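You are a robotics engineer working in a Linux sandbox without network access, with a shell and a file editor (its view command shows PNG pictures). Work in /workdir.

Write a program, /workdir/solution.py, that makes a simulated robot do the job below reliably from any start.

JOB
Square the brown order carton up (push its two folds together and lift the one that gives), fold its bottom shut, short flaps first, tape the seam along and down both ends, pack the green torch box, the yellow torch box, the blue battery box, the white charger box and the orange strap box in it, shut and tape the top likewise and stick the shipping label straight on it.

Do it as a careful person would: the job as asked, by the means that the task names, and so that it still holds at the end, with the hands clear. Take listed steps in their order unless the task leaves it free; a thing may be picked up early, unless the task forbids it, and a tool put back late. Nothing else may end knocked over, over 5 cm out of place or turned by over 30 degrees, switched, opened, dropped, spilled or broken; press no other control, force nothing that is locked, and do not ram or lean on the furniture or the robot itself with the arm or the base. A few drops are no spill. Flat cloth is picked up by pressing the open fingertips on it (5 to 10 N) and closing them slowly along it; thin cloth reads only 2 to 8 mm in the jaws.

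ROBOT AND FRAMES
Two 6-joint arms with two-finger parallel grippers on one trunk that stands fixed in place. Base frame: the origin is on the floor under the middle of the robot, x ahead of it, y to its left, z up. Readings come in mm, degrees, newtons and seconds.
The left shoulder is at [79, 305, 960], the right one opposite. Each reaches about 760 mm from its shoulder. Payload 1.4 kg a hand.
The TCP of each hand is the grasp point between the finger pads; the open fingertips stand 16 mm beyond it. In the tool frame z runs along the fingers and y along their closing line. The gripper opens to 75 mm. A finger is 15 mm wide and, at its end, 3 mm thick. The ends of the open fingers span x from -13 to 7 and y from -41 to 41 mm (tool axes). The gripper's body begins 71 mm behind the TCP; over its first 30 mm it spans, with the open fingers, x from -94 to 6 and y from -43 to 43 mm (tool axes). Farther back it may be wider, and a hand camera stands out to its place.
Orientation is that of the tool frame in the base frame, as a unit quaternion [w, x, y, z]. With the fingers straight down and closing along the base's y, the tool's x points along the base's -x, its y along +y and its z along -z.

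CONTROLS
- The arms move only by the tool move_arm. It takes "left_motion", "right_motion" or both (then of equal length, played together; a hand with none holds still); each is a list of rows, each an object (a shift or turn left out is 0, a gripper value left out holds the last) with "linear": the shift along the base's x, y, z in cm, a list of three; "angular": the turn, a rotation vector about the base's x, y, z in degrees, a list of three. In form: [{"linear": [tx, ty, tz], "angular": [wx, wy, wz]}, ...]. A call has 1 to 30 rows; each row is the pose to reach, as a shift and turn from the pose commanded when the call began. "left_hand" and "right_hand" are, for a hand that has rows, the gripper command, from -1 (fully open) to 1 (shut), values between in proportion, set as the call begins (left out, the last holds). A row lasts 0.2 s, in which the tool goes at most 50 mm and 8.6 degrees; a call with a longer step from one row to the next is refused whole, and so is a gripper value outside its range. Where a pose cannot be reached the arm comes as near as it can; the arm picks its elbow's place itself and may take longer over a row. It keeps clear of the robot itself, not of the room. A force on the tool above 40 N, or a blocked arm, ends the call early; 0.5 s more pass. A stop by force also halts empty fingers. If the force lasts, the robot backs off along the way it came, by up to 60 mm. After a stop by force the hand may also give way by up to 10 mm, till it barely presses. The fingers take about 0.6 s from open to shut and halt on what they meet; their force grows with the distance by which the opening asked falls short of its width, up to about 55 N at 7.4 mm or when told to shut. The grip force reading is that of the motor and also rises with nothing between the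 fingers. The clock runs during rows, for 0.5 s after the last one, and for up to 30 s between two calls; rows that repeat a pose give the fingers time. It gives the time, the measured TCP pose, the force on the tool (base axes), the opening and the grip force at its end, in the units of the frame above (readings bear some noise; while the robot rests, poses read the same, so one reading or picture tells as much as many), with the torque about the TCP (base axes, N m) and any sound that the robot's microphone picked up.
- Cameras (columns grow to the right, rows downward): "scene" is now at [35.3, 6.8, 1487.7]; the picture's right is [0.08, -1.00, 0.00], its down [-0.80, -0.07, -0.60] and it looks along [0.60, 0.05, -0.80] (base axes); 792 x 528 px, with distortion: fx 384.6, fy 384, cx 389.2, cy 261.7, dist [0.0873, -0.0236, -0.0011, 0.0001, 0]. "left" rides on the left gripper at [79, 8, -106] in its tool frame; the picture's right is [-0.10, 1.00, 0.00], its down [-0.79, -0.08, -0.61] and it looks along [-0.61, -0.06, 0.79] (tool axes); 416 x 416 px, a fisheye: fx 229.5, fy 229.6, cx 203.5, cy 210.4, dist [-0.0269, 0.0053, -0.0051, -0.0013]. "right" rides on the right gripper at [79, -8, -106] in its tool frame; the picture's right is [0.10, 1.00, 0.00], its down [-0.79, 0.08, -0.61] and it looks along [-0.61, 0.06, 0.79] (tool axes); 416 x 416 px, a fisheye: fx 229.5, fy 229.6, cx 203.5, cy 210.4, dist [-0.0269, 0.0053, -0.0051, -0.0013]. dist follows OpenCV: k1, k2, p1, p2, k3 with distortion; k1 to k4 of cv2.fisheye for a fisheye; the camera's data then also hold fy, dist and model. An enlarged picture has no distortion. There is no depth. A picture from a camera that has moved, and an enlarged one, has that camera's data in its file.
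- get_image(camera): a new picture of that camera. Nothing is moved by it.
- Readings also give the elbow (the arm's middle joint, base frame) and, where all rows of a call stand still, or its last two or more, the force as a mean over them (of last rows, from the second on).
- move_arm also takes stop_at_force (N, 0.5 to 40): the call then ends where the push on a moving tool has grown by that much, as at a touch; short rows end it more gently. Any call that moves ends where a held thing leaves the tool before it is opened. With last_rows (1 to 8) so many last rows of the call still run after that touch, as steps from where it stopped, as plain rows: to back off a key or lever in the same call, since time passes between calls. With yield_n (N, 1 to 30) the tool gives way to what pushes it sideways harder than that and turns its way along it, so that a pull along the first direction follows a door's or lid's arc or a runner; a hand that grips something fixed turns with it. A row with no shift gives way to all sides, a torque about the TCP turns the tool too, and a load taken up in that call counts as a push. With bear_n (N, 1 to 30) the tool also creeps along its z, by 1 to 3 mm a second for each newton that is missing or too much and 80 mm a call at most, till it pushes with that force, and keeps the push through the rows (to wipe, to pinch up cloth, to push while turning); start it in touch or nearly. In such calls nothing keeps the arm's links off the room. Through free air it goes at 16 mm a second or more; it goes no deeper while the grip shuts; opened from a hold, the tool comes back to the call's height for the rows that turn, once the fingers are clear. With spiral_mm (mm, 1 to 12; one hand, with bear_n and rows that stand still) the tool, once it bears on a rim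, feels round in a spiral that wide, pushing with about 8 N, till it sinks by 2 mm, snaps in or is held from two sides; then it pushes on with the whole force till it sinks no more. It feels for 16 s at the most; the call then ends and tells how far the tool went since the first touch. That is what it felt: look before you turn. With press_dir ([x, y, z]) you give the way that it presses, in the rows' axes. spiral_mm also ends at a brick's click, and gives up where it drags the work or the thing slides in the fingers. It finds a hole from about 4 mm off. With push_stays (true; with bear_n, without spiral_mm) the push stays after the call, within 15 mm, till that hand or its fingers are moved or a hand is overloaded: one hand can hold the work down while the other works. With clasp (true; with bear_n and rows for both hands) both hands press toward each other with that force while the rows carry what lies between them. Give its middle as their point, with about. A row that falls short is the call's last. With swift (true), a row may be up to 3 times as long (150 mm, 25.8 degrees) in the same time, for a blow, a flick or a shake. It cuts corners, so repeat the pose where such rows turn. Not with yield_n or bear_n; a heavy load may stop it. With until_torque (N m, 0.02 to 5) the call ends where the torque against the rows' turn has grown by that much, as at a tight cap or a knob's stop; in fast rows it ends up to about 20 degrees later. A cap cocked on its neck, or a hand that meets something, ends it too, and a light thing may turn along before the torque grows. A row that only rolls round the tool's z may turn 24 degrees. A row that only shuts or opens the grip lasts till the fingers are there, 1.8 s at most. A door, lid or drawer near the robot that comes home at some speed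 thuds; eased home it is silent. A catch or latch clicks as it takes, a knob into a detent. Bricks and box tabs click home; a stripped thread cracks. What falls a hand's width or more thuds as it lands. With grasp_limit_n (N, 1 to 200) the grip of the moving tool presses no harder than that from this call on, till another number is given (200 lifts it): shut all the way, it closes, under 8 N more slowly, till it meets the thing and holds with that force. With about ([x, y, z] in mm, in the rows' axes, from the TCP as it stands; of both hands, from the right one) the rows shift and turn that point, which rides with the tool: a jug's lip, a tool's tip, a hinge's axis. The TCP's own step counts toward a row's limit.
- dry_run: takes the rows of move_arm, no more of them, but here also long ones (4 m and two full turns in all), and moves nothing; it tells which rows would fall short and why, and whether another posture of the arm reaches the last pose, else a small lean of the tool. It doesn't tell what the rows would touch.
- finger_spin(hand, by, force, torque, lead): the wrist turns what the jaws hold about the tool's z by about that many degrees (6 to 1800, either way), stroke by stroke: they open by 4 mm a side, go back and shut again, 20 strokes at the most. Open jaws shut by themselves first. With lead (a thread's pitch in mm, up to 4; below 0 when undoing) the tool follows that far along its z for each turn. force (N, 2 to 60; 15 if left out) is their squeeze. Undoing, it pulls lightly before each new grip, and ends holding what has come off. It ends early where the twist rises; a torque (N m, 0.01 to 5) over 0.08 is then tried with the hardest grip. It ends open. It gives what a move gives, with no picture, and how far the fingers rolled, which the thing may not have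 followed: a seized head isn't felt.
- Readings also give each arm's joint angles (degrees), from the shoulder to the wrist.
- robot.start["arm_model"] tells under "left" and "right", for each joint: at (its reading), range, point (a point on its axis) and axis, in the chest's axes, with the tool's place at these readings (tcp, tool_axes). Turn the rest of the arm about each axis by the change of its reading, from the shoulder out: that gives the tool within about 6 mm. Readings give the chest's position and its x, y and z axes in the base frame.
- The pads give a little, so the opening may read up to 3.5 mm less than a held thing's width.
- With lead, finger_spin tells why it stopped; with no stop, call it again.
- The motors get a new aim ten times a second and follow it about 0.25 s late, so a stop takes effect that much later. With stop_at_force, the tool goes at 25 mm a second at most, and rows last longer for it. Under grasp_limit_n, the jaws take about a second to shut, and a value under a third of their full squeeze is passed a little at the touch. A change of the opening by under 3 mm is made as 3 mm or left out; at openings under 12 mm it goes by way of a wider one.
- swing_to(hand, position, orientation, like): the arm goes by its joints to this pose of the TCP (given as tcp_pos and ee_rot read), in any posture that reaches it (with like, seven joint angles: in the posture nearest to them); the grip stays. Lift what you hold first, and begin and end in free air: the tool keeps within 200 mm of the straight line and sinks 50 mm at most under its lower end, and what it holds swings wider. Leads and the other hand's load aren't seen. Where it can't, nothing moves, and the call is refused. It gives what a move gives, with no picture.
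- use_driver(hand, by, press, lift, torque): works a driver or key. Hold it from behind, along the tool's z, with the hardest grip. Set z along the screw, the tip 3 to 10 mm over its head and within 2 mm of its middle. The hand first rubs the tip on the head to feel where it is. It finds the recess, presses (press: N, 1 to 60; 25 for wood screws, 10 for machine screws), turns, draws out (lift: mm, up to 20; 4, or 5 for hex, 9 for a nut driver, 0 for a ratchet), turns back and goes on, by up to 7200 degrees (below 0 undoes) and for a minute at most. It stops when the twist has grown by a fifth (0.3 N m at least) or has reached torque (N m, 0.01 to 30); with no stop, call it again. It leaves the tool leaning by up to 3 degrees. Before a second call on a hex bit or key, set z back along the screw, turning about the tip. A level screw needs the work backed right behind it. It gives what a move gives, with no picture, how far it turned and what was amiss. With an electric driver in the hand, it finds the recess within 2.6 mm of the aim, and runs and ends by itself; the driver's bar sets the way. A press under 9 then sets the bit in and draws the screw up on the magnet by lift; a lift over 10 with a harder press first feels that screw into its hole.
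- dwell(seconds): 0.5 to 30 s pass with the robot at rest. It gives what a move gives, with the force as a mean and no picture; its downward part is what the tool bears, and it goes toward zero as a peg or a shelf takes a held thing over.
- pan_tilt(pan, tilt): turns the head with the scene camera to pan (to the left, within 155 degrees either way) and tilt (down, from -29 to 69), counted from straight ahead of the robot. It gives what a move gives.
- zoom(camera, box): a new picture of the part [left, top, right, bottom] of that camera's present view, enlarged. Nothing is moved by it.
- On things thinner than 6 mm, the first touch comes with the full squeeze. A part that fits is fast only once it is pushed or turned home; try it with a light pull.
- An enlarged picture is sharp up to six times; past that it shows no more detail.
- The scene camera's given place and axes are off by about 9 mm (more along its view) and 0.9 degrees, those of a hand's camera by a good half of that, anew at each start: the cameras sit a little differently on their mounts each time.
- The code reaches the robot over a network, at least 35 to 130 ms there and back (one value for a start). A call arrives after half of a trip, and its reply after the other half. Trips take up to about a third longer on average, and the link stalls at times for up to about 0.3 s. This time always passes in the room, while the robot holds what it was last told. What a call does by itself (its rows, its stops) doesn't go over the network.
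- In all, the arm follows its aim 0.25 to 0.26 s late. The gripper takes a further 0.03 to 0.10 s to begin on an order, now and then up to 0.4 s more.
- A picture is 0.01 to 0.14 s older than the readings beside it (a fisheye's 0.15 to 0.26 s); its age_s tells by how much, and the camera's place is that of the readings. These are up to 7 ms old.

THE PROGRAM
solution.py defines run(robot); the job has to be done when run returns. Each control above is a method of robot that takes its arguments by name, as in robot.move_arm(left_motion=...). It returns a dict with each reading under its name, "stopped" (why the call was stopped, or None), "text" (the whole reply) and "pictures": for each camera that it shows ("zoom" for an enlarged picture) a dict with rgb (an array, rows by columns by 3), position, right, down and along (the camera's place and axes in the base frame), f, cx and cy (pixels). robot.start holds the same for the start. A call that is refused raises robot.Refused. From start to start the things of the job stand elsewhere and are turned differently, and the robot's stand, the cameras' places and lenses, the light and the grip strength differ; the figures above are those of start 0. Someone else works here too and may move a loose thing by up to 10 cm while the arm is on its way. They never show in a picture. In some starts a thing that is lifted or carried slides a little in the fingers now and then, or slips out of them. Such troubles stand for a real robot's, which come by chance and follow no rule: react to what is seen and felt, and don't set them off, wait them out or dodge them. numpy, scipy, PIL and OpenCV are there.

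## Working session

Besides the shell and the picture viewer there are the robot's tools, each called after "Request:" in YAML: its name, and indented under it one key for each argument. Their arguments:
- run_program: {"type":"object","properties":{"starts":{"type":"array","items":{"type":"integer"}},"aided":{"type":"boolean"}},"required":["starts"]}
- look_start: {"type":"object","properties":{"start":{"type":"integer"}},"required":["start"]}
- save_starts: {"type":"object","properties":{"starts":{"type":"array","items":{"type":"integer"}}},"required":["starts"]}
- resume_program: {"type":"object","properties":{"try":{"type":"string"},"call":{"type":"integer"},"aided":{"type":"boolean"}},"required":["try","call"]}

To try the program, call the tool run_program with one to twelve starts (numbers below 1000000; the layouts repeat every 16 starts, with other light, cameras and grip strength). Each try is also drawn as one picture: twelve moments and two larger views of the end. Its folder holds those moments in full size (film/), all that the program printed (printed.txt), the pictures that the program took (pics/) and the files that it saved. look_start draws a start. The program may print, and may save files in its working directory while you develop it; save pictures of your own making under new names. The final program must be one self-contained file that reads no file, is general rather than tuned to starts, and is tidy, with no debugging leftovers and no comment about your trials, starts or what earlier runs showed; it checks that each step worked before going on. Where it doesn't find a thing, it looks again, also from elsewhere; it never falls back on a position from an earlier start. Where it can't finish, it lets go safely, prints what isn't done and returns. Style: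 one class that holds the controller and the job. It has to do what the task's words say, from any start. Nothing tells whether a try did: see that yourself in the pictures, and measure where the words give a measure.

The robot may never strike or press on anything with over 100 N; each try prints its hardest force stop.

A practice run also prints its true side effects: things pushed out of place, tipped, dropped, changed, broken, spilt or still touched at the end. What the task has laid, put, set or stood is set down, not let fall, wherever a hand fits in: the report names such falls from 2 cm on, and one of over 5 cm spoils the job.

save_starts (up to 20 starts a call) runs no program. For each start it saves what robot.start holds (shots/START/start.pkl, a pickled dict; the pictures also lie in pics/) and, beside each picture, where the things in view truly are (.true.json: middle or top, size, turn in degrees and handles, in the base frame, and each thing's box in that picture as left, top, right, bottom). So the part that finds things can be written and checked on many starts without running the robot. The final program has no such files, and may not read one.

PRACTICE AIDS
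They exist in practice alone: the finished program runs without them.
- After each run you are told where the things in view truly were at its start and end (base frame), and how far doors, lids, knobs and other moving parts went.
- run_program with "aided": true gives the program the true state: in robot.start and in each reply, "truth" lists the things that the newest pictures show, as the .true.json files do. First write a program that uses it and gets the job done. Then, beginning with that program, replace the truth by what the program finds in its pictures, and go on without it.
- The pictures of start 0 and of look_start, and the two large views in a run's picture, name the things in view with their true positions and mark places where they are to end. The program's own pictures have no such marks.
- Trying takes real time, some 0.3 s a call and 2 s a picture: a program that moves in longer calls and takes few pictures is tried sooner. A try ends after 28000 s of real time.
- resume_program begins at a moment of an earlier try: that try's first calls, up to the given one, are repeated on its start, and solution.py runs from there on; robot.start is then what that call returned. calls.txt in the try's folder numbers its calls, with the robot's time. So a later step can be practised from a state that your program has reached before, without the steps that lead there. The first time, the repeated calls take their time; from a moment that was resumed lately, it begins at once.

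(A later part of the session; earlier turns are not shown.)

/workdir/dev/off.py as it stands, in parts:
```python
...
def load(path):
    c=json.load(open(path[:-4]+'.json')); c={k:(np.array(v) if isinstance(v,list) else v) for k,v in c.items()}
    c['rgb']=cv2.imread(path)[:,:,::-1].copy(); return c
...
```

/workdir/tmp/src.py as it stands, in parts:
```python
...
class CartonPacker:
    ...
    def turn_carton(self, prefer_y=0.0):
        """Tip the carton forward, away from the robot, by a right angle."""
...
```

```bash
cd /workdir; cat src/d_carton.py src/d_flaps.py
```

```text
    # ------------------------------------------------------------ squaring the carton

    def lane(self):
        """The range of y between the two boards."""
        right, left = (np.vstack(corners(self.solids[name]))[:, 1] for name in ('tools board', 'order board'))
        return right.max(), left.min()

    def at_folds(self, base, shear, force, leans, lift=0.0, apart=0.0):
        """Both hands squeezing the folds of the lying carton. base is the middle of the wall it lies on."""
        R = base[:3, :3]
        left_tip = apply(base, (0, LENGTH / 2 + 4 + apart, lift))
        fold = apply(base, vec(0, -LENGTH / 2 - 2 - apart, 4) + rot(X, -shear) @ (0, -WIDTH, 0))
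        squeeze = force * unit(apply(base, (0, LENGTH / 2, 4)) - fold)
        ahead = np.interp(np.hypot(fold[0] - 60, fold[1] + 300) + 0.5 * (fold[2] - TABLE), (480, 610), (20, 44))
        left, right = (R @ rot(X, -lean) @ rot(Y, -tilt) @ DOWN for lean, tilt in zip(leans, (20, ahead)))
        overlap = np.interp(shear, (2, 8, 22, 45), (3, 9, 9, 13))
        planted = -Z * min(force, 2.5) * (lift == 0)
        return {'left': loaded('left', at_tip(left_tip, left, x=6), (planted - squeeze * (1, 1, 0.3), left_tip)),
                'right': loaded('right', pose(fold + right @ (-2, -5, overlap - 16), right), (squeeze + 0.6 * Z * (shear > 3), fold))}

    def base_frame(self):
        return level(*self.place) @ pose((0, WIDTH / 2 * np.cos(np.radians(self.shear)), 0))

    def reach_for(self, goals, see, grip):
        """Travel to the poses that goals() gives, and look again there, until the carton is where they expect it."""
        for _ in range(4):
            before = self.place
            self.travel(**goals(), grip=grip)
            see()
            if np.linalg.norm((self.place - before) * (1, 1, 2.5)) < 15:
                return
        raise RuntimeError('the carton does not stay put')

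    def pop(self):
        """Push the folds of the flat carton together, lifting the right one, until it gives. Returns the table's felt heights."""
        def start(height):
            pair = self.at_folds(self.base_frame(), 2, 0, (6, -4), apart=12)
            return {hand: shifted(pair[hand], Z * height) for hand in HANDS}

        self.reach_for(lambda: start(70), self.see_carton, grip={'left': 0, 'right': 0})
        base = self.base_frame()
        felt = self.feel_down(start(0))

        def squeeze(*stages):
            pairs = [self.at_folds(base, *stage) for stage in stages]
            self.go_both([{hand: shifted(pair[hand], felt[hand]) for hand in HANDS} for pair in pairs], step=8, rest=2)
            return np.linalg.norm(apply(self.tool('left'), (0, 0, 16)) - apply(self.tool('right'), (0, 0, 10)))

        squeeze((2, 0, (6, -4), 2, 12), (2, 3, (8, -6), 2), (2, 8, (8, -6)))
        flat = squeeze((8, 8, (8, -8)), (22, 8, (8, 0)), (22, 8, (8, 18)))
        for force in (19, 23, 26):
            squeeze((22, 10, (8, 18)), (22, force, (8, 18)), (22, force, (8, 18)))
            if squeeze((24, 9, (8, 18)), (42, 6, (8, 14))) < flat - 12:
                return felt
        squeeze((22, 4, (8, 0)), (3, 4, (8, -6)), (3, 0, (8, -6), 4, 10))
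        self.go_both([start(70)])
        raise RuntimeError('the carton did not open')

    def square_up(self):
        """Open the carton and fold it past square for a while, so that it springs back to square."""
        self.see_tube()
        if self.shear > 85:
            return
        if self.shear < 15:
            self.set_carton(shear=2.0)
            felt = self.pop()
            shear = 45.0
        else:
            felt, shear = dict.fromkeys(HANDS, 0 * Z), self.shear
        base = self.base_frame()

        def held(base, shear, force, lift=12.0, apart=0.0):
            leans = np.interp(shear, (45, 78, 100, 125), (8, 26, 46, 60)), np.interp(shear, (55, 125), (12, 20))
            pair = self.at_folds(base, shear, force, leans, lift, apart)
            return {hand: shifted(pair[hand], felt[hand]) for hand in HANDS}

        if self.shear >= 15:
            self.travel(**{hand: shifted(T, 30 * Z) for hand, T in held(base, self.shear, 0, apart=25).items()}, grip={'left': 0, 'right': 0})
            self.go_both([held(base, self.shear, 0, apart=15)], step=12)
        right, left = self.lane()
        goal = level(410, max(right + 145, left - 330), 0)
        self.go_both([held(blend(base, goal, share), shear + (78 - shear) * share, 4.5) for share in np.linspace(0, 1, 5)]
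                     + [held(goal, shear, 4) for shear in (90, 102, 115, 127)], step=10, rest=2)
        self.call('dwell', seconds=10)
        self.go_both([held(goal, shear, 0) for shear in (110, 95, 82)] + [held(goal, 78, 0, lift=70, apart=45)], step=15)
        self.set_carton((*goal[:2, 3], 0), shear=90.0)
        self.see_tube()
        if self.shear < 85:
            raise RuntimeError('the carton is not square')

    # ------------------------------------------------------------ moving the carton

    def clasped(self, middle, yaw, pitch, force, apart=0.0):
        """Both hands pressing the outer face of an open finger on the carton's end walls."""
        W, pair = pose(middle, rot(Z, yaw) @ rot(Y, pitch)), {}
        for hand, side in SIDE.items():
            tip = vec(0, side * (LENGTH / 2 + 2 + apart), 0)
            R = frame(rot(Z, -25 * side) @ X, -Z)
            T = W @ at_tip(tip, R, x=1, y=-side * (FULL_OPENING / 2 + 3))
            pair[hand] = loaded(hand, T, (0.6 * Z * (force > 0) - side * force * W[:3, 1], apply(W, tip)))
        return pair

    def balance_point(self):
        return apply(self.body(), Z * 15 * ((self.lower != OPEN) - (self.upper != OPEN)))

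    def clasp_way(self, goal, turn, pitch, heavy=False):
        """Arguments of clasped along the way that takes the carton to goal, turning it forward by a right angle or not at all."""
        start, force = self.balance_point(), 10 if heavy else 6
        end = vec(*goal[:2], start[2])
        top = start[2] + (0 if heavy else 12)
        if turn:
            reaches = [DEPTH / 2 + (FLAP if flaps == OPEN else 2) for flaps in (self.upper, self.lower)]
            offset = (start - self.body()[:3, 3]) @ self.body()[:3, 2]
            top = TABLE + 14 + np.hypot(reaches[1] + offset, WIDTH / 2 + CARD)
            end[2] = TABLE + (reaches[1] + offset if self.lying else WIDTH / 2 + CARD)
        yaw = self.place[2]
        way = [(start + 15 * Z, yaw, pitch, 0, 28), (start, yaw, pitch, 0, 8), (start, yaw, pitch, force)]
        way += [(vec(*start[:2], max(top, start[2])), yaw, pitch, force)]
        way += [(vec(*(start + (end - start) * min(1, share * 2))[:2], max(top, start[2])), yaw + (goal[2] - yaw) * min(1, share * 2),
                 pitch + 90 * turn * share, force) for share in np.linspace(0, 1, 7)[1:]]
        pitch += 90 * turn
        return way + [(end - 2 * Z, goal[2], pitch, force), (end - 2 * Z, goal[2], pitch, 0, 6), (end + 10 * Z, goal[2], pitch, 0, 28)]

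    def best_clasp(self, goals, turn, heavy=False):
        """The roomiest way to one of the goals: its room, the goal and the hands' pitch."""
        obstacles, options = self.obstacles('carton'), []
        for goal, pitch in itertools.product(goals, (15, 20, 25, 30, 35) if turn else (30, 45, 60, 75, 90)):
            pairs = [self.clasped(*stage) for stage in self.clasp_way(goal, turn, pitch, heavy)]
            room = min(self.room(hand, np.array([pair[hand] for pair in pairs]), obstacles, FULL_OPENING).min() for hand in HANDS)
            options.append((min(room, 35) - 0.05 * abs(pitch - (25 if turn else 55)), goal, pitch))
        return max(options, key=lambda option: option[0])

    def carry_carton(self, goals, turn=False, heavy=False):
        plan = {}

        def approach():
            room, plan['goal'], plan['pitch'] = self.best_clasp(goals, turn, heavy)
            if room < -4:
                raise RuntimeError('the hands have no room to take the carton')
            return self.clasped(*self.clasp_way(plan['goal'], turn, plan['pitch'], heavy)[0])

        self.reach_for(approach, self.see_carton, grip=dict.fromkeys(HANDS, FULL_OPENING))
        pairs = [self.clasped(*stage) for stage in self.clasp_way(plan['goal'], turn, plan['pitch'], heavy)]
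        self.go_both(pairs[1:3], step=9, rest=2)
        self.go_both(pairs[3:-2], step=12, turn=5, rest=2)
        self.go_both(pairs[-2:], step=9, grip=dict.fromkeys(HANDS, FULL_OPENING))
        if turn:
            if not self.lying:
                self.upper, self.lower = self.lower, self.upper
            self.lying = not self.lying
        self.set_carton(plan['goal'])
        self.see_carton()

    def slide_carton(self, goal, heavy=False, slack=12):
        """Bring the carton to a place, unless it is there already."""
        for _ in range(3):
            if np.linalg.norm((self.place - goal) * (1, 1, 3)) < slack:
                return
            self.carry_carton([goal], heavy=heavy)
            slack = max(slack, 25)

    def turn_carton(self, prefer_y=0.0):
        """Tip the carton forward, away from the robot, by a right angle."""
        right, left = self.lane()
        middle = (right + left) / 2
        goals = [(x, y, 0) for x in (385, 400) for y in {np.clip(prefer_y, right + 150, left - 150), middle}]
        if self.best_clasp(goals, True)[0] < 10:
            self.slide_carton((420, middle, 0))
        self.carry_carton(goals, turn=True)

    # ------------------------------------------------------------ the flaps

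    def rim(self):
        """Frame at the middle of the creases of the upper flaps."""
        return self.body() @ pose(Z * DEPTH / 2)

    def work_place(self):
        y = max(0.0, self.lane()[0] + 140)
        return vec(425 if self.lower == OPEN else 450, y, min(2 + 0.08 * y, 6))

    def on_right_flap(self, rim, angle, force=0.0, x=-57.0, drag=0.0):
        inward, up = on_flap(angle, 52)
        tip = vec(x, inward - LENGTH / 2, up)
        T = rim @ over_end('right', tip, np.interp(angle, (0, 60), (25, 40)), 2)
        return loaded('right', T, (rim[:3, :3] @ (into_flap(angle, Y) * force + drag * X), apply(rim, tip)))

    def on_far_flap(self, rim, angle, force=0.0):
        inward, up = on_flap(angle, 72, 8)
        tip = vec(WIDTH / 2 - inward, np.interp(angle, (30, 80), (-75, -55)), up)
        T = rim @ over_end('right', tip, np.interp(angle, (0, 60), (25, 45)), np.interp(angle, (0, 60), (10, 0)))
        return loaded('right', T, (rim[:3, :3] @ into_flap(angle, -X) * force, apply(rim, tip)))

    def astride(self, rim, angle, force=0.0, roll=0.0, pinch=0.0):
        """The left hand astride the near flap: one finger folds the left flap, and rolling folds the near one with the other."""
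        inward, up = on_flap(angle, 47)
        tip = vec(np.interp(angle, (0, 75), (-59, -48)) + min(roll, 40) / 8, LENGTH / 2 - inward, up)
        T = rim @ over_end('left', tip, 15 + roll / 30, np.interp(angle, (-20, 40), (20, 6)) - roll / 25, roll, 26)
        push = rim[:3, :3] @ into_flap(roll / 2, X) * pinch
        return loaded('left', T, (rim[:3, :3] @ into_flap(angle, -Y) * force - push * (1, 1, 0), apply(rim, tip)),
                      (push, apply(T, (-5, -24, 10))))

    def on_near_flap(self, rim, angle, force=0.0, beyond=0.0, opening=40.0):
        """One left finger on the near flap; the other reaches across the seam and bears on the far flap."""
        inward, up = on_flap(angle, np.interp(angle, (20, 80), (74, 69)), 7)
        tip = vec(inward - WIDTH / 2, 60, up)
        T = rim @ over_end('left', tip, np.interp(angle, (0, 60), (35, 40)), 0, 0, -opening / 2 - 1)
        return loaded('left', T, (rim[:3, :3] @ into_flap(angle, X) * force, apply(rim, tip)),
                      (-Z * beyond, apply(rim, tip + (opening + 2) * X)))

    def tip_height(self, hand):
        return apply(self.tool(hand), (5, 0, 16))[2] - self.rim()[2, 3]

    def fold_flaps(self):
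        """Fold the short flaps, then the long ones. The left hand stays on them and holds them flat."""
        def start():
            rim = self.rim()
            return {'left': shifted(self.astride(rim, -20), 25 * rim[:3, 1] + 10 * Z),
                    'right': shifted(self.on_right_flap(rim, -20), -20 * rim[:3, 1])}

        self.reach_for(start, self.see_carton, grip={'left': 48, 'right': 0})
        first = self.rim()
        along = first[:3, 1]
        stages = ((-20, 0), (0, 0), (25, 2), (50, 4))
        self.go([self.astride(first, *stage) for stage in stages], [self.on_right_flap(first, *stage) for stage in stages], step=10)
        self.go([self.astride(first, *stage) for stage in ((75, 5), (94, 6))],
                [self.on_right_flap(first, *stage) for stage in ((75, 5, -45, 1), (95, 5.7, -30, 2), (97, 5.7, 25, 2))], step=10)
        self.set_carton(upper=HALF_SHUT)
        self.go(left=[self.astride(first, 96, 6, *stage) for stage in ((30, 1), (50, 3), (65, 4), (80, 4.5), (100, 4.5))], step=10, turn=5)
        self.see_carton()

        second = self.rim()
        off = self.on_right_flap(first, 80, 0, 25)
        behind = self.on_far_flap(second, -20)
        self.go(right=[off, shifted(off, 60 * Z - 100 * along), shifted(behind, -85 * along), behind], step=25)
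        self.go(right=[self.on_far_flap(second, *stage) for stage in ((0, 0), (25, 2.5), (45, 4.3), (70, 4.3), (90, 13))], step=12)
        self.go(left=[self.astride(first, 92, 0, 70), self.astride(first, 88, 0, 40), shifted(self.astride(first, 88, 0, 5), 15 * Z)],
                step=12, grip={'left': 57})
        self.see_carton()

        rim = self.rim()
        self.go(left=self.on_near_flap(rim, 8, opening=57), step=12)
        stages = ((15, 0), (30, 2), (50, 5.5), (70, 6), (85, 6.3), (90, 7, 1), (90, 8, 8))
        self.go(left=[self.on_near_flap(rim, *stage) for stage in stages], step=12, rest=2, grip={'left': 40})
        off = self.on_far_flap(second, 90)
        self.go(right=[off, shifted(off, 70 * Z - 60 * along)], step=20)
        if self.tip_height('left') > 20:
            raise RuntimeError('the flaps do not lie flat')
        self.set_carton(upper=SHUT, shear=90.0)
        self.see_carton()
```

```bash
cd /workdir; cat src/e_tape.py src/z_end.py; cat dev/build.py; cat dev/harness.py 2>/dev/null; ls dev
```

```text
    # ------------------------------------------------------------ the tape gun

    def holding(self, G, *pushes):
        """The right hand's command that has the gun at G, bearing its weight and pushing as given."""
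        return loaded('right', G @ self.gun_grip, (GUN_WEIGHT * Z, apply(G, GUN_CENTROID)), *pushes)

    def descend(self, hand, T, height):
        """Come down on a pose from a height above it, making up for the arm's sag. False if something is in the way."""
        self.go(**{hand: shifted(T, height * Z)}, step=20, rest=2)
        sag = self.lag(hand).clip(-10, 10)
        for share in (0.5, 0):
            self.go(**{hand: shifted(T, sag + share * height * Z)}, step=12, rest=2)
            if (self.lag(hand) - sag)[2] < -9:
                return False
        return True

    def take_gun(self, slant=None):
        grip = handle_grip(slant)
        for _ in range(4):
            self.see_gun()
            G = self.poses['gun']
            self.travel(right=shifted(G @ grip, 85 * Z), grip={'right': 60})
            self.see_gun()
            if rows_between(G, self.poses['gun'], 9, 5) > 1:
                continue
            if self.descend('right', G @ grip, 40):
                self.grip('right', 0, rest=5)
                if 17 < self.width('right') < 29:
                    self.gun_grip = inverse(G) @ self.tool('right')
                    self.load['right'] = placed(inverse(self.gun_grip), GUN_BEADS)
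                    del self.solids['gun']
                    self.go(right=self.holding(shifted(G, 70 * Z)), step=15)
                    return
            self.grip('right', 60)
            self.go(right=shifted(G @ grip, 85 * Z))
            self.park('right')
        raise RuntimeError('the tape gun could not be taken')

    def lay_gun(self, G):
        self.travel(right=self.holding(shifted(G, 60 * Z)), step=28)
        self.go(right=[self.holding(shifted(G, 12 * Z)), shifted(G @ self.gun_grip, -2 * Z)], step=10, rest=3)
        self.load['right'] = None
        self.grip('right', 60)
        self.set_gun(G)
        self.go(right=shifted(self.aim['right'], 85 * Z))

    def ready_place(self):
        """Where the gun lies crosswise on its board, so that the hand can take it either way round."""
        def merit(G):
            raised = shifted(G, 70 * Z)
            holds = [handle_grip(slant) for slant in (None, HIGH_SLANT, LOW_SLANT)]
            grips = [shifted(G @ hold, height * Z) for hold in holds for height in (0, 85)]
            grips += [loaded('right', raised @ hold, (GUN_WEIGHT * Z, raised[:3, 3])) for hold in holds]
            apart = gap_to_solids(placed(shifted(G, 30 * Z), GUN_BEADS), self.solids['feeder'])
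            return min(self.room('right', np.array(grips), self.solids['feeder'], 60).min(), 1.5 * apart)

        places = [self.poses['tools board'] @ level(x, y, yaw, GUN_HEIGHT - TABLE)
                  for y, yaw, x in itertools.product((-60, -45, -30, -75), (-90, -100, -80, -110, -70), (-85, -100, -70))]
        return max(places, key=lambda G: min(merit(G), 25))

    def lay_gun_ready(self):
        self.take_gun()
        self.lay_gun(self.ready_place())
        self.park('right')
        self.see_gun()

    # ------------------------------------------------------------ taping

    def rolling(self, top, y, z, attitude, force=(0, 0)):
        """The right hand's command that has the roller at (y, z) in the seam's plane, pushing along y and z."""
        G = top @ gun_on_seam(y, z, *attitude)
        return self.holding(G, (top[:3, :3] @ vec(0, *force), apply(G, ROLLER)))

    def plan_far_end(self, top):
        """The gun's attitude for the left end wall, and a pose in which the left hand pins the carton meanwhile."""
        obstacles, middle = self.obstacles('carton'), vec(60, 13, -4, -45, 5, 37, -5, 25)
        spread = vec(4, 5, 3, 18, 30, 12, 20, 35)

        def pin(x, y, tilt, azimuth, roll):
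            return at_tip(apply(top, (x, y, 0)), rot(Z, azimuth) @ rot(Y, -tilt) @ rot(Z, roll) @ DOWN)

        def cost(change):
            values = middle + spread * change
            stages = ((110, 12, (0, -5)), (150, 10, (0, 0)), (150, -22, (0, 0)), (142, -22, (-5, 0)), (142, -60, (-5, 0)))
            right, right_margin = solve('right', np.array([self.rolling(top, y, z, values[:3], force) for y, z, force in stages]))
            T = pin(*values[3:])
            left, left_margin = solve('left', np.array([shifted(T, 30 * Z), loaded('left', T, (-8 * Z, T[:3, 3]))]))
            right, left = self.beads('right', right), self.beads('left', left, 0)
            rooms = [gap_to_beads(right, left.reshape(-1, 4)).min() - 10, 4 * right_margin.min(), 4 * left_margin.min(),
                     2 * gap_to_solids(right[:, UPPER_BEADS:], obstacles).min(),
                     3 * gap_to_solids(right[:, UPPER_BEADS:-len(GUN_BEADS)], [solid(top, (0, 0, -100), (WIDTH, LENGTH, 200))]).min(),
                     3 * (left[0, :, 2] - left[0, :, 3] - top[2, 3] - 15)[np.linalg.norm(left[0, :, :2] - top[:2, 3], axis=1) < 170].min()]
            return (np.clip(40 - np.array(rooms), 0, None) ** 2).sum() + 12 * change @ change

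        best = minimize(cost, np.zeros(8), method='Nelder-Mead',
                        options=dict(initial_simplex=np.vstack([np.zeros(8), np.eye(8)]), maxfev=350)).x
        values = middle + spread * best
        return values[:3], pin(*values[3:])

    def rips(self, action):
        """How many lengths of tape were heard to come off the roll during an action."""
        self.sounds = []
        action()
        return self.sounds.count('rip')

    def tape_seam(self):
        """Up the right end, along the seam and down the left end. It begins with the left hand holding the flaps."""
        self.take_gun(HIGH_SLANT if self.lower == OPEN else LOW_SLANT)
        self.see_carton()
        top = shifted(self.rim(), CARD / 2 * Z)
        attitude, pin = self.plan_far_end(top)
        end = LENGTH / 2 + CARD + ROLLER_RADIUS

        def roll(*stages, step=8):
            self.go(right=[self.rolling(top, *stage) for stage in stages], step=step, turn=4, rest=2)

        upright = (-10, 0, 0 if self.lower == OPEN else 5)
        self.travel(right=self.rolling(top, -end - 50, -50, upright), step=28)
        self.sounds = []
        roll((-end, -53, upright), (-end, -53, upright, (6, 0)))
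        roll((-end, -23, upright, (6, 0)), (-end, -3, upright, (6, 0)), (-137, 7, upright, (4, -1)), (-127, 12, upright, (3, -2)))
        roll((-115, 12, (-8, 0, 0), (2, -4)), (-90, 12, (-5, 0, 0), (2, -6)), (-50, 12, (0, 0, 0), (2, -7)), (25, 12, (0, 0, 0), (0, -7)))

        T = self.tool('left')
        self.go(left=[T, shifted(T, (0, 10, 25)), shifted(T, (0, 60, 55))], step=14, grip={'left': 46})
        self.travel(left=ALOFT, grip={'left': 0})
        roll((70, 12, 0.35 * attitude, (0, -6)), (110, 12, attitude, (0, -5)))
        self.travel(left=shifted(pin, 30 * Z))
        self.go(left=[pin, loaded('left', pin, (-8 * Z, pin[:3, 3]))], step=8, rest=2)
        roll((138, 12, attitude, (0, -4)), (150, 10, attitude, (0, -1)), (152, -5, attitude), (148, -22, attitude))
        roll((142, -22, attitude, (-5, 0)))
        roll((142, -62, attitude, (-5, 0)))
        roll((end + 15, -55, attitude))
        self.go(left=[pin, shifted(pin, 30 * Z)], step=12, grip={'left': 6})
        self.travel(left=ALOFT)
        roll((end + 25, -20, attitude), (end + 25, 35, attitude), (end - 40, 55, 0.6 * attitude), (0, 40, 0.1 * attitude), step=20)
        self.lay_gun(self.poses['gun'])
        self.park()

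    def close_end(self):
        self.slide_carton(self.work_place(), heavy=self.lower != OPEN)
        self.fold_flaps()
        self.tape_seam()

    def steps(self):
        return [('find the things', self.survey),
                ('lay the tape gun ready', self.lay_gun_ready),
                ('square the carton up', self.square_up),
                ('stand it bottom up', self.turn_carton),
                ('bring it within reach', lambda: self.slide_carton(self.work_place())),
                ('fold the bottom shut', self.fold_flaps),
                ('tape the bottom', self.tape_seam)]

    def work(self):
        for name, step in self.steps():
            step()


def run(robot):
    CartonPacker(robot).work()
import sys,glob,base64,os
# usage: build.py [final] | [exp=dev/x.py] [from=run:call] [until=step]
def source(): return ''.join(open(f).read() for f in sorted(glob.glob('/workdir/src/*.py')))
if __name__=='__main__':
    a=dict(x.split('=') if '=' in x else (x,1) for x in sys.argv[1:]); s=source()
    if 'final' not in a:
        st=None
        if 'from' in a:
            r,c=a['from'].split(':'); st=base64.b64encode(open(glob.glob('/workdir/runs/%s*/state_%s.pkl'%(r,c))[0],'rb').read()).decode()
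        s=s[:s.index('def run(robot)')]+'STATE=%r\nUNTIL=%r\nBEGIN=%r\nVERBOSE=%r\nKEEP=%r\nPEEK=%r\n'%(st,a.get('until'),a.get('begin'),int(a.get('v',0)),'keep' in a,a.get('peek'))+open('/workdir/dev/harness.py').read()
        if 'exp' in a: s+='\n'+open(a['exp']).read()
    compile(s,'solution','exec'); open('/workdir/solution.py','w').write(s)
import pickle, base64, time, traceback, sys
np.set_printoptions(precision=1, suppress=True, linewidth=220)
class Dev(CartonPacker):
    def __init__(s, robot):
        super().__init__(robot); s.calls=0; s.truth={}; s.done=0; s.log=open('log.txt','w')
        if STATE: vars(s).update(pickle.loads(base64.b64decode(STATE)))
        else: s.note(robot.start)
    def say(s,*a,loud=False):
        print('#%d'%s.calls,*a,file=s.log,flush=True)
        if loud or VERBOSE: print('#%d'%s.calls,*a)
    def save(s):
        d={k:v for k,v in vars(s).items() if k not in('robot','log')}; d['reading']={k:v for k,v in s.reading.items() if k not in('pictures','truth','arm_model','text')}
        pickle.dump(d,open('state_%d.pkl'%s.calls,'wb'))
    def note(s,r):
        for t in r.get('truth') or []: s.truth[t['name'].replace('brown order ','')]=dict(t,call=s.calls)
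    def where(s):
        f=sys._getframe(2); names=[]
        while f:
            if f.f_code.co_name not in('call','play','go','go_both','wrapped','work','run','<module>','<lambda>') and f.f_globals is globals(): names.append('%s:%d'%(f.f_code.co_name,f.f_lineno))
            f=f.f_back
        return '<'.join(names[:2])
    def call(s,control,**k):
        s.save(); s.calls+=1; r=super().call(control,**k); s.note(r)
        extra=[l for l in r['text'].split('\n') if not l.startswith(('clock','left_','right_','chest','head','stops so far','left joints','right joints')) and control=='move_arm']
        if extra: s.say('!',s.where(),extra,loud='heard' not in extra[0])
        if control in('zoom','get_image'): print('#%d'%s.calls,control,s.where(),s.brief(),file=s.log,flush=True)
        return r
    def brief(s):
        t={n:v for n,v in s.truth.items() if v['call']==s.calls}; c=t.get('carton')
        return (c and (c['centre'],c['yaw'],c['tilt'])), ' '.join('%s %g'%(''.join(w[0] if w!='back' else 'k' for w in n.split()[1:]),v['now']) for n,v in sorted(t.items()) if 'now' in v)
    def play(s,rows,grip=None):
        w=s.where(); super().play(rows,grip)
        for h in rows: print('#%d'%s.calls,w,h[0],'p',s.tool(h)[:3,3],'lag',s.lag(h),'F',np.array(s.reading[h+'_ft_force']),'w',s.width(h),'q',solve(h,s.tool(h))[0].round().astype(int),file=s.log,flush=True)
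        if any(w.startswith(k+':') for k in (PEEK or '').split(',') if k): s.peek(w)
    def peek(s,tag):
        # practice only: one more picture, to log the truth
        if not PEEK: return
        P=s.body()[:3,3]+Z*60; s.close_up(P,330); t=s.truth; g=t.get('red tape gun'); o=[]
        if s.load['right'] is not None and g and g['call']==s.calls and s.gun_grip is not None:
            G=s.tool('right')@inverse(s.gun_grip); o=['gun err',G[:3,3]-g['centre'],'roller',apply(inverse(s.rim()),apply(G,ROLLER)),g['yaw'],g['tilt']]
        s.say('peek',tag,s.brief(),*o,s.sounds.count('rip'))
    def true_body(s):
        t=s.truth; w=[t.get('carton %s wall'%n) for n in('left','right')]
        if all(w) and all(x['call']==s.calls for x in w):
            d=np.subtract(w[0]['centre'],w[1]['centre']); return np.mean([x['centre'] for x in w],0),np.degrees(np.arctan2(-d[0],d[1])),w[0]['now']
    def compare(s,name,args):
        key={'see_gun':('gun','red tape gun'),'see_label':('label','shipping label'),'see_box':(args and args[0],)*2}.get(name)
        if key:
            t=[v for n,v in s.truth.items() if n.startswith(key[1]) and 'size' in v]; P=s.poses[key[0]]
            if t: s.say(name,key[0],P[:3,3],'err',P[:3,3]-t[0]['centre'],'%.1f'%wrap(heading(P)-t[0]['yaw'],90),loud=t[0]['call']==s.calls and np.linalg.norm(P[:3,3]-t[0]['centre'])>5)
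        elif name in('see_carton','see_tube'):
            b=s.true_body(); s.say(name,s.place,'%.1f'%s.shear,b and ('err',s.body()[:3,3]-b[0],round(float(wrap(s.place[2]-b[1],180)),1),b[2]))
        elif name=='see_boards':
            t=s.truth.get('order board'); P=s.poses['order board']; B=s.poses['tools board']
            s.say('order',t and (P[:2,3]-t['centre'][:2],round(wrap(heading(P)-t['yaw'],180),1)),'tools',B[:2,3],round(heading(B),1),'label in board',apply(inverse(B),s.poses['label'][:3,3]),'card','card' in s.solids and s.solids['card'][0][0][:3,3])
    def steps(s):
        all_=super().steps()
        def wrap_step(i,name,step):
            def go():
                s.done=i; s.say('STEP',i,name,'t=%.0f'%s.reading['clock']); step(); s.done=i+1; s.save()
            return name,go
        first=int(BEGIN) if BEGIN else s.done
        return [wrap_step(i,*x) for i,x in enumerate(all_) if first<=i<(int(UNTIL) if UNTIL else 99)]
def _hook(name):
    def wrapped(s,*a,**k):
        r=getattr(CartonPacker,name)(s,*a,**k); s.compare(name,a); return r
    setattr(Dev,name,wrapped)
for _n in dir(CartonPacker):
    if _n.startswith('see_'): _hook(_n)
def main(c): c.work()
def run(robot):
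    c=Dev(robot)
    try: main(c)
    except Exception as e: c.say('FAILED',repr(e),'<'.join('%s:%d'%(f.name,f.lineno) for f in traceback.extract_tb(e.__traceback__)[:-7:-1]),loud=True)
    c.save(); c.say('END step %d t=%.0f cpu=%.0f'%(c.done,c.reading['clock'],time.process_time()),loud=True)
    if not KEEP: robot.get_image(camera='scene'); robot.pan_tilt(pan=150,tilt=-29)
all.py
build.py
cards.json
common.py
ctl.py
e1.py
e10.py
e11.py
e12.py
e13.py
e14.py
e15.py
e16.py
e17.py
e18.py
e19.py
e2.py
e20.py
e21.py
e22.py
e23.py
e24.py
e25.py
e26.py
e27.py
e28.py
e29.py
e2b.py
e2c.py
e3.py
e30.py
e31.py
e32.py
e33.py
e34.py
e35.py
e36.py
e3b.py
e4.py
e5.py
e6.py
e7.py
e7b.py
e8.py
e9.py
e9b.py
e9c.py
ed.py
geo.py
harness.py
kin.py
layouts.py
mk.py
off.py
sheet.py
util.py
```

```bash
cd /workdir; cat dev/off.py dev/layouts.py dev/ed.py dev/sheet.py; cat tmp/t4.py tmp/t5.py; ls shots; tail -5 runs/077_start9/log.txt
```

```text
"""offline helpers: exec(open('dev/off.py').read())"""
import sys,time,json,glob,pickle,os
sys.path.insert(0,'/workdir/dev'); import build
open('/workdir/tmp/src.py','w').write(build.source()); exec(compile(build.source(),'/workdir/tmp/src.py','exec')); np.set_printoptions(precision=1,suppress=True,linewidth=220)
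def load(path):
    c=json.load(open(path[:-4]+'.json')); c={k:(np.array(v) if isinstance(v,list) else v) for k,v in c.items()}
    c['rgb']=cv2.imread(path)[:,:,::-1].copy(); return c
def put(im,name='/workdir/tmp/s.png'): cv2.imwrite(name,np.ascontiguousarray(im[:,:,::-1]))
def quat(R): x,y,z,w=Rotation.from_matrix(R).as_quat(); return [w,x,y,z]
class Fake:
    """ideal arms; zooms are cut from one picture"""
    Refused=KeyError
    def __init__(s,view=None):
        s.view=view; s.T={h:forward(h,PARKED) for h in HANDS}; s.w={h:0 for h in HANDS}; s.t=0; s.hook=None; s.start=s.reply()
    def reply(s,**k):
        r=dict(stopped=None,text='',clock=s.t,**k)
        for h in HANDS: r.update({h+'_tcp_pos':s.T[h][:3,3].copy(),h+'_ee_rot':quat(s.T[h][:3,:3]),h+'_grip_width':s.w[h],h+'_ft_force':[0,0,0]})
        return r
    def move_arm(s,**k):
        A=dict(s.T); n=len(k.get('left_motion') or k.get('right_motion')); assert n<=30
        for h in HANDS:
            if h+'_hand' in k: s.w[h]=37.5*(1-k[h+'_hand'])
        for i in range(n):
            for h in HANDS:
                if h+'_motion' in k:
                    r=k[h+'_motion'][i]; T=pose(A[h][:3,3]+10*np.array(r['linear']),from_rotvec(r['angular'])@A[h][:3,:3])
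                    assert rows_between(s.T[h],T,50,8.6)<=1.0001; s.T[h]=T
            if s.hook: s.hook([h for h in HANDS if h+'_motion' in k])
        s.t+=n*.2+.5; return s.reply()
    def dwell(s,seconds): s.t+=seconds; return s.reply()
    def pan_tilt(s,**k): return s.reply()
    def get_image(s,camera): return s.reply(pictures={camera:s.view})
    def zoom(s,camera,box):
        v=s.view; k=792/(box[2]-box[0]); z={a:v[a] for a in('position','right','down','along')}; z.update(f=v['f']*k,cx=(v['cx']-box[0])*k,cy=(v['cy']-box[1])*k)
        u,w=np.meshgrid(np.arange(792.),np.arange(528.)); P=v['position']+100*(((u-z['cx'])/z['f'])[...,None]*v['right']+((w-z['cy'])/z['f'])[...,None]*v['down']+v['along'])
        uv=project(v,P).astype(np.float32); z['rgb']=cv2.remap(v['rgb'],uv[...,0],uv[...,1],cv2.INTER_CUBIC); return s.reply(pictures={'zoom':z})
def overlay(view,score,parts):
    im=view['rgb'].copy(); o=outline(view,parts)>127; im[cv2.morphologyEx(o.astype(np.uint8),cv2.MORPH_GRADIENT,np.ones((2,2)))>0]=(255,0,255)
    s=np.repeat((127+127*score).astype(np.uint8)[...,None],3,2); s[cv2.morphologyEx(o.astype(np.uint8),cv2.MORPH_GRADIENT,np.ones((2,2)))>0]=(255,0,0)
    return np.hstack([im,s])
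def revive(run,call):
    c=CartonPacker(Fake()); r=c.robot; vars(c).update(pickle.load(open(glob.glob('/workdir/runs/%s*/state_%s.pkl'%(run,call))[0],'rb'))); c.robot=r; return c
def pic(c,run,n,half=True):
    f=glob.glob('/workdir/runs/%s*/pics/%03d_*.png'%(run,n))[0]; v=remounted(load(f),c.mount); return c.prepared(halved(v) if 'zoom' in f and half else v,'scene')
"""true layouts from shots -> a packer with ideal arms and no vision"""
exec(open('/workdir/dev/off.py').read())
def truth_of(s):
    t=[]
    for cam in ('scene','left','right'):
        u=json.load(open('/workdir/shots/%d/pics/000_%s.true.json'%(s,cam))); t+=u if isinstance(u,list) else u['things']
    return {x['name']:x for x in t}
LAY=[(515,127,-10),(390,179,7),(449,233,10),(529,130,0),(508,77,4),(439,130,19),(402,84,13),(435,132,9),(418,232,-5),(398,126,3),(502,228,12),(515,173,-1),(413,76,-11),(493,126,-5),(378,103,1),(336,176,-8)]
CARDS=json.load(open('/workdir/dev/cards.json')) if os.path.exists('/workdir/dev/cards.json') else {}
class Ideal(CartonPacker):
    def __init__(c,s):
        super().__init__(Fake()); c.robot.hook=c.check; c.opening={h:0 for h in HANDS}; T=truth_of(s); c.worst={}; c.skip=()
        l=T['shipping label']; L=c.poses['label']=level(*l['centre'][:2],wrap(l['yaw']+90,180),823); c.set_gun(L@pose((-67,155.5,-46))); c.poses['gun home']=c.poses['gun']
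        c.solids['feeder']=[solid(L,(26,0,-38),(114,116,76)),solid(L,(0,0,0),(*LABEL_SIZE,2))]
        for k in GOODS:
            t=[x for n,x in T.items() if n.startswith(k)][0]; c.poses[k]=level(*t['centre'][:2],t['yaw'],t['centre'][2]); c.solids[k]=[solid(c.poses[k],(0,0,0),GOODS[k])]
        g,y=c.poses['green'][:3,3],c.poses['yellow'][:3,3]; p=g+120*unit(y-g)
        c.poses['order board']=level(*p[:2],heading(c.poses['green'])); c.poses['tools board']=L@pose((-65,70,-83))
        for n,size in (('order board',(210,320,8)),('tools board',(340,270,8))): c.solids[n]=[solid(c.poses[n],(0,0,4),size)]
        c.solids['card']=[sign_solid(level(*CARDS.get(str(s),(LAY[s][0]+250,80,0))))]
        x,y,w=LAY[s]; c.set_carton((*apply(level(x,y,w),(0,-90,0))[:2],w)); c.head=dict(position=vec(35,0,1488))
    def check(c,hands):
        f=sys._getframe(3)
        while f.f_code.co_name in('call','play','go','go_both','grip','squeeze','roll'): f=f.f_back
        w=c.worst.setdefault('%s:%d'%(f.f_code.co_name,(f.f_back if f.f_code.co_name=='travel' else f).f_lineno),{})
        def low(k,v):
            if v<w.get(k,1e9): w[k]=v
        B={}
        for h in HANDS:
            q,m=solve(h,c.robot.T[h]); B[h]=c.beads(h,q,c.opening[h])
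            if h in hands:
                low('ik',m)
                for n,sol in c.solids.items():
                    if n not in c.skip and (n!='carton' or f.f_code.co_name=='travel'): low(n,gap_to_solids(B[h][UPPER_BEADS:]+(0,0,1000,0),[(shifted(T,1000*Z),s) for T,s in sol]))
        low('arms',gap_to_beads(B['left'],B['right'])-20)
    def report(c,limit=12):
        out='; '.join('%s: %s'%(n,' '.join('%s=%.0f'%kv for kv in w.items() if kv[1]<(5 if kv[0]=='ik' else limit))) for n,w in c.worst.items() if any(v<(5 if k=='ik' else limit) for k,v in w.items())); c.worst={}; return out
for _n in dir(CartonPacker):
    if _n.startswith('see_'): setattr(Ideal,_n,lambda *a,**k:None)
def attempt(c,f,*a,**k):
    try: f(*a,**k)
    except RuntimeError as e:
        import traceback; c.worst['ERR %s %s'%(e,[(x.name,x.lineno) for x in traceback.extract_tb(e.__traceback__)[1:]])]={'ik':-99}
_w=CartonPacker.width
Ideal.width=lambda c,h:max(_w(c,h),getattr(c,'fakew',{}).get(h,0))
def gun_step(c,f,*a,**k):
    c.fakew={'right':23}; attempt(c,f,*a,**k); c.fakew={}
import re,sys
def sub(path,old,new):
    p='/workdir/src/'+path; s=open(p).read(); assert s.count(old)==1,(s.count(old),old[:60]); open(p,'w').write(s.replace(old,new))
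def redef(path,name,new):
    """replace a whole def (module level or method) by new text"""
    p='/workdir/src/'+path; s=open(p).read(); m=re.search(r'^( *)def %s\(.*?(?=^\1(?:def |class |# -|[A-Z_]+ = )|^(?:def |class |# -)|\Z)'%name,s,re.S|re.M); assert m,name
    tail='\n\n' if m.group(1) else '\n\n\n'
    open(p,'w').write(s[:m.start()]+(new.strip('\n')+tail if new else '')+s[m.end():])
import sys,glob,cv2,numpy as np
# usage: sheet.py run [cols] [width] [ids...]
run=sorted(glob.glob('/workdir/runs/%s*'%sys.argv[1]))[-1] if sys.argv[1]!='last' else sorted(glob.glob('/workdir/runs/*'))[-1]
cols=int(sys.argv[2]) if len(sys.argv)>2 else 3; W=int(sys.argv[3]) if len(sys.argv)>3 else 500
fs=sorted(glob.glob(run+'/pics/*.png'),key=lambda f:int(f.split('/')[-1].split('_')[0]))
num=lambda f:int(f.split('/')[-1].split('_')[0])
if len(sys.argv)>4:
    keep=[]
    for a in sys.argv[4:]:
        if '-' in a: lo,hi=map(int,a.split('-')); keep+=[f for f in fs if lo<=num(f)<=hi]
        else: keep+=[f for f in fs if num(f)==int(a)]
    fs=keep
else: fs=[f for f in fs if num(f)>0]
H=W*2//3; ims=[]
for f in fs:
    im=cv2.imread(f); s=min(W/im.shape[1],H/im.shape[0]); im=cv2.resize(im,None,fx=s,fy=s,interpolation=cv2.INTER_AREA)
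    c=np.zeros((H,W,3),np.uint8); c[:im.shape[0],:im.shape[1]]=im[:H,:W]
    cv2.putText(c,f.split('/')[-1][:-4],(3,14),0,0.5,(0,255,255),1); ims.append(c)
while len(ims)%cols: ims.append(np.zeros((H,W,3),np.uint8))
cv2.imwrite('/workdir/tmp/s.png',np.vstack([np.hstack(ims[i:i+cols]) for i in range(0,len(ims),cols)]))
print(run,len(fs))
exec(open('dev/layouts.py').read())
for s in range(16):
    t=time.time(); c=Ideal(s); c.skip=('gun','tools board'); gun_step(c,c.lay_gun_ready); r=c.report(); m=solve('right',c.poses['gun']@handle_grip(True))[1],solve('right',shifted(c.poses['gun']@handle_grip(True),85*Z))[1]
    c.skip=(); attempt(c,c.square_up); p=c.place.copy(); attempt(c,c.turn_carton)
    print(s,r,np.round(m),'|',c.place,'%.0fs'%(time.time()-t),c.report(8),flush=True)
exec(open('dev/layouts.py').read())
_p=CartonPacker.plan_far_end
def pf(c,top):
    t=time.time(); a,T=_p(c,top); c.info=(a,apply(inverse(top),apply(T,(0,0,16)))[:2],T[:3,2].round(2)*100,'%.1fs'%(time.time()-t)); return a,T
CartonPacker.plan_far_end=pf
def one(s):
    out=[]
    for lower in (OPEN,SHUT):
        c=Ideal(s); c.set_gun(c.ready_place()); c.lying=False; c.shear=90.; c.lower=lower; c.set_carton(c.work_place()); c.info=()
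        if lower==SHUT:
            for k in GOODS: del c.solids[k]
        attempt(c,c.fold_flaps); r=c.report(); c.skip=('gun','tools board'); gun_step(c,c.tape_seam)
        out.append(' '.join(map(str,(s,c.place,*c.info,r,'|',c.report(10)))))
    return '\n'.join(out)
from multiprocessing import Pool
for o in Pool(2).imap(one,[int(a) for a in sys.argv[1:]] or range(16)): print(o,flush=True)
0
1
10
11
12
13
14
15
2
3
4
5
6
7
8
9
#159 grip:600<lay_gun:1198 r p [ 330.2 -368.8  771. ] lag [ 4.6 -0.7 -2.5] F [0.  0.1 1.2] w 59.8 q [ -14   22  129   34   77 -110]
#160 lay_gun:1200<tape_seam:1292 r p [ 334.  -369.2  852. ] lag [ 0.5 -0.2  1.5] F [-0.1 -0.6 -0.5] w 59.8 q [ -14   11  122   53   77 -110]
#161 travel:684<park:687 l p [ 117.4  568.3 1050.2] lag [-1.5 -1.6 -1.4] F [-0.4  0.4  0.9] w 6.0 q [-75   0  88  80  90 -20]
#162 travel:684<park:687 r p [ 116.9 -568.  1047.2] lag [-1.   1.1  1.7] F [ 0.4  1.2 -1.5] w 59.8 q [-75   0  88  80  90 -20]
#162 END step 7 t=311 cpu=8
```

View /workdir/start0/pics/000_scene.png

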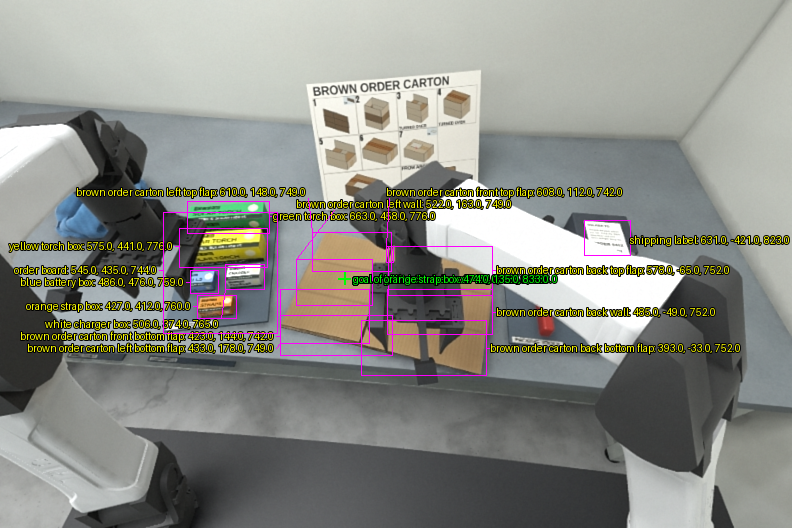

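```bash
cd /workdir; python3 - <<'E'
import sys; sys.path.insert(0,'dev'); from ed import *
sub('z_end.py',"""                ('tape the bottom', self.tape_seam)]""","""                ('tape the bottom', self.tape_seam),
                ('tip it over', self.turn_carton),
                ('stand it upright', lambda: self.turn_carton(40))]""")
E
python3 dev/build.py from=077_start9:162 keep; python3 - <<'E'
import json
for s in (7,4,1,10):
    t=json.load(open('/workdir/shots/%d/pics/000_scene.true.json'%s)); t=t if isinstance(t,list) else t['things']
    print(s)
    for x in t:
        if 'box' in x['name'] or 'board' in x['name'] or 'goal' in x['name']: print('  ',{k:v for k,v in x.items() if k!='box'})
E
```

```text
7
   {'name': 'green torch box', 'centre': [536.0, 411.0, 776.0], 'size': [172.0, 56.0, 56.0], 'yaw': 97.0, 'tilt': 0, 'foot_top_z': [748.0, 804.0]}
   {'name': 'yellow torch box', 'centre': [626.0, 422.0, 776.0], 'size': [172.0, 56.0, 56.0], 'yaw': 97.0, 'tilt': 0, 'foot_top_z': [748.0, 804.0]}
   {'name': 'blue battery box', 'centre': [711.0, 380.0, 759.0], 'size': [72.0, 40.0, 22.0], 'yaw': 97.0, 'tilt': 0, 'foot_top_z': [748.0, 770.0]}
   {'name': 'white charger box', 'centre': [699.0, 483.0, 765.0], 'size': [70.0, 40.0, 34.0], 'yaw': 97.0, 'tilt': 0, 'foot_top_z': [748.0, 782.0]}
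   {'name': 'orange strap box', 'centre': [775.0, 440.0, 760.0], 'size': [66.0, 36.0, 24.0], 'yaw': 97.0, 'tilt': 0, 'foot_top_z': [748.0, 772.0]}
4
   {'name': 'green torch box', 'centre': [758.0, 442.0, 776.0], 'size': [172.0, 56.0, 56.0], 'yaw': -66.0, 'tilt': 0, 'foot_top_z': [748.0, 804.0]}
   {'name': 'yellow torch box', 'centre': [676.0, 405.0, 776.0], 'size': [172.0, 56.0, 56.0], 'yaw': -66.0, 'tilt': 0, 'foot_top_z': [748.0, 804.0]}
   {'name': 'blue battery box', 'centre': [582.0, 420.0, 759.0], 'size': [72.0, 40.0, 22.0], 'yaw': -66.0, 'tilt': 0, 'foot_top_z': [748.0, 770.0]}
   {'name': 'white charger box', 'centre': [625.0, 325.0, 765.0], 'size': [70.0, 40.0, 34.0], 'yaw': -66.0, 'tilt': 0, 'foot_top_z': [748.0, 782.0]}
   {'name': 'orange strap box', 'centre': [540.0, 344.0, 760.0], 'size': [66.0, 36.0, 24.0], 'yaw': -66.0, 'tilt': 0, 'foot_top_z': [748.0, 772.0]}
1
   {'name': 'green torch box', 'centre': [487.0, 437.0, 776.0], 'size': [172.0, 56.0, 56.0], 'yaw': 117.0, 'tilt': 0, 'foot_top_z': [748.0, 804.0]}
   {'name': 'yellow torch box', 'centre': [567.0, 478.0, 776.0], 'size': [172.0, 56.0, 56.0], 'yaw': 117.0, 'tilt': 0, 'foot_top_z': [748.0, 804.0]}
   {'name': 'blue battery box', 'centre': [662.0, 467.0, 759.0], 'size': [72.0, 40.0, 22.0], 'yaw': 117.0, 'tilt': 0, 'foot_top_z': [748.0, 770.0]}
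   {'name': 'white charger box', 'centre': [616.0, 560.0, 765.0], 'size': [70.0, 40.0, 34.0], 'yaw': 117.0, 'tilt': 0, 'foot_top_z': [748.0, 782.0]}
   {'name': 'orange strap box', 'centre': [702.0, 545.0, 760.0], 'size': [66.0, 36.0, 24.0], 'yaw': 117.0, 'tilt': 0, 'foot_top_z': [748.0, 772.0]}
10
   {'name': 'green torch box', 'centre': [430.0, 571.0, 776.0], 'size': [172.0, 56.0, 56.0], 'yaw': 71.0, 'tilt': 0, 'foot_top_z': [748.0, 804.0]}
   {'name': 'yellow torch box', 'centre': [515.0, 542.0, 776.0], 'size': [172.0, 56.0, 56.0], 'yaw': 71.0, 'tilt': 0, 'foot_top_z': [748.0, 804.0]}
   {'name': 'blue battery box', 'centre': [574.0, 467.0, 759.0], 'size': [72.0, 40.0, 22.0], 'yaw': 71.0, 'tilt': 0, 'foot_top_z': [748.0, 770.0]}
   {'name': 'white charger box', 'centre': [608.0, 565.0, 765.0], 'size': [70.0, 40.0, 34.0], 'yaw': 71.0, 'tilt': 0, 'foot_top_z': [748.0, 782.0]}
   {'name': 'orange strap box', 'centre': [657.0, 493.0, 760.0], 'size': [66.0, 36.0, 24.0], 'yaw': 71.0, 'tilt': 0, 'foot_top_z': [748.0, 772.0]}
```

Request:
resume_program:
  try: "077_start9"
  call: 162
  aided: true

```text
start 9: the program ran to its end; ended at 331 s after 17 calls; force stops 0; side effects: none; picture: runs/078_start9/film.png
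truly, at the start (base frame, mm): brown order carton middle [399.0, 126.0, 742.0], turned -87.0 degrees; green torch box middle [551.0, 375.0, 776.0], turned -128.0 degrees; brown order carton inside top [357.0, 124.0, 833.0], turned -87.0 degrees; yellow torch box middle [480.0, 431.0, 776.0], turned -128.0 degrees; blue battery box middle [450.0, 521.0, 759.0], turned -128.0 degrees; white charger box middle [385.0, 440.0, 765.0], turned -128.0 degrees; orange strap box middle [363.0, 524.0, 760.0], turned -128.0 degrees; shipping label middle [488.0, -412.0, 823.0], turned -83.0 degrees; brown order carton back bottom flap middle [314.0, -58.0, 752.0], turned to 0.0 degrees (shut 90.0, open 0.0); brown order carton front bottom flap middle [305.0, 122.0, 742.0], turned to 0.0 degrees (shut 90.0, open 0.0); brown order carton back wall middle [407.0, -54.0, 752.0], turned to 178.0 degrees (shut 90.0, open 0.0); brown order carton left bottom flap middle [308.0, 157.0, 749.0], turned to 0.0 degrees (shut 90.0, open 0.0); order board middle [457.0, 449.0, 744.0], turned -128.0 degrees; brown order carton left wall middle [397.0, 161.0, 749.0], turned to 2.0 degrees (shut 90.0, open 0.0); brown order carton back top flap middle [501.0, -49.0, 752.0], turned to 0.0 degrees (shut 90.0, open 0.0); brown order carton left top flap middle [487.0, 165.0, 749.0], turned to 0.0 degrees (shut 90.0, open 0.0)
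truly, at the end (base frame, mm): brown order carton middle [346.0, -5.0, 879.0], turned -90.0 degrees; green torch box middle [551.0, 375.0, 776.0], turned -128.0 degrees; brown order carton inside top [438.0, -4.0, 921.0], turned -90.0 degrees; yellow torch box middle [480.0, 431.0, 776.0], turned -128.0 degrees; blue battery box middle [450.0, 521.0, 759.0], turned -128.0 degrees; white charger box middle [385.0, 440.0, 765.0], turned -128.0 degrees; shipping label middle [488.0, -412.0, 823.0], turned -83.0 degrees; brown order carton right wall middle [439.0, -132.0, 879.0], turned to 89.6 degrees (shut 90.0, open 0.0); brown order carton left wall middle [437.0, 122.0, 879.0], turned to 89.6 degrees (shut 90.0, open 0.0); brown order carton right top flap middle [439.0, -132.0, 789.0], turned to -0.0 degrees (shut 90.0, open 0.0); brown order carton left top flap middle [437.0, 122.0, 789.0], turned to 0.0 degrees (shut 90.0, open 0.0); brown order carton right bottom flap middle [439.0, -86.0, 923.0], turned to 90.0 degrees (shut 90.0, open 0.0); brown order carton left bottom flap middle [437.0, 76.0, 923.0], turned to 90.0 degrees (shut 90.0, open 0.0); packing tools board middle [416.0, -350.0, 744.0], turned -83.0 degrees; brown order carton back bottom flap middle [484.0, -5.0, 927.0], turned to 90.0 degrees (shut 90.0, open 0.0); brown order carton front bottom flap middle [392.0, -5.0, 927.0], turned to 90.2 degrees (shut 90.0, open 0.0)
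truly, parts that move: brown order carton back bottom flap turns from 90 (shut) to 0 (open) degrees: 0 at the start, 0 to 90.3 on the way, 90 at the end; brown order carton front bottom flap turns from 90 (shut) to 0 (open) degrees: 0 at the start, 0 to 90.3 on the way, 90.2 at the end; brown order carton back wall turns from 90 (shut) to 0 (open) degrees: 178 at the start, 90.4 to 178 on the way, 90.4 at the end; brown order carton left bottom flap turns from 90 (shut) to 0 (open) degrees: 0 at the start, 0 to 91.8 on the way, 90 at the end; brown order carton left wall turns from 90 (shut) to 0 (open) degrees: 2 at the start, 2 to 89.6 on the way, 89.6 at the end; brown order carton back top flap turns from 90 (shut) to 0 (open) degrees: 0 at the start, 0 to 6.4 on the way, 6.4 at the end; brown order carton left top flap turns from 90 (shut) to 0 (open) degrees: 0 at the start, 0 to 0 on the way, 0 at the end; brown order carton right wall turns from 90 (shut) to 0 (open) degrees: 86.6 at the start, 86.6 to 89.6 on the way, 89.6 at the end
#179 FAILED RuntimeError('the carton is not to be seen') locate:781<see_carton:812<wrapped:1387<reach_for:934<carry_carton:1047<turn_carton:1074
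#179 END step 7 t=330 cpu=5
```

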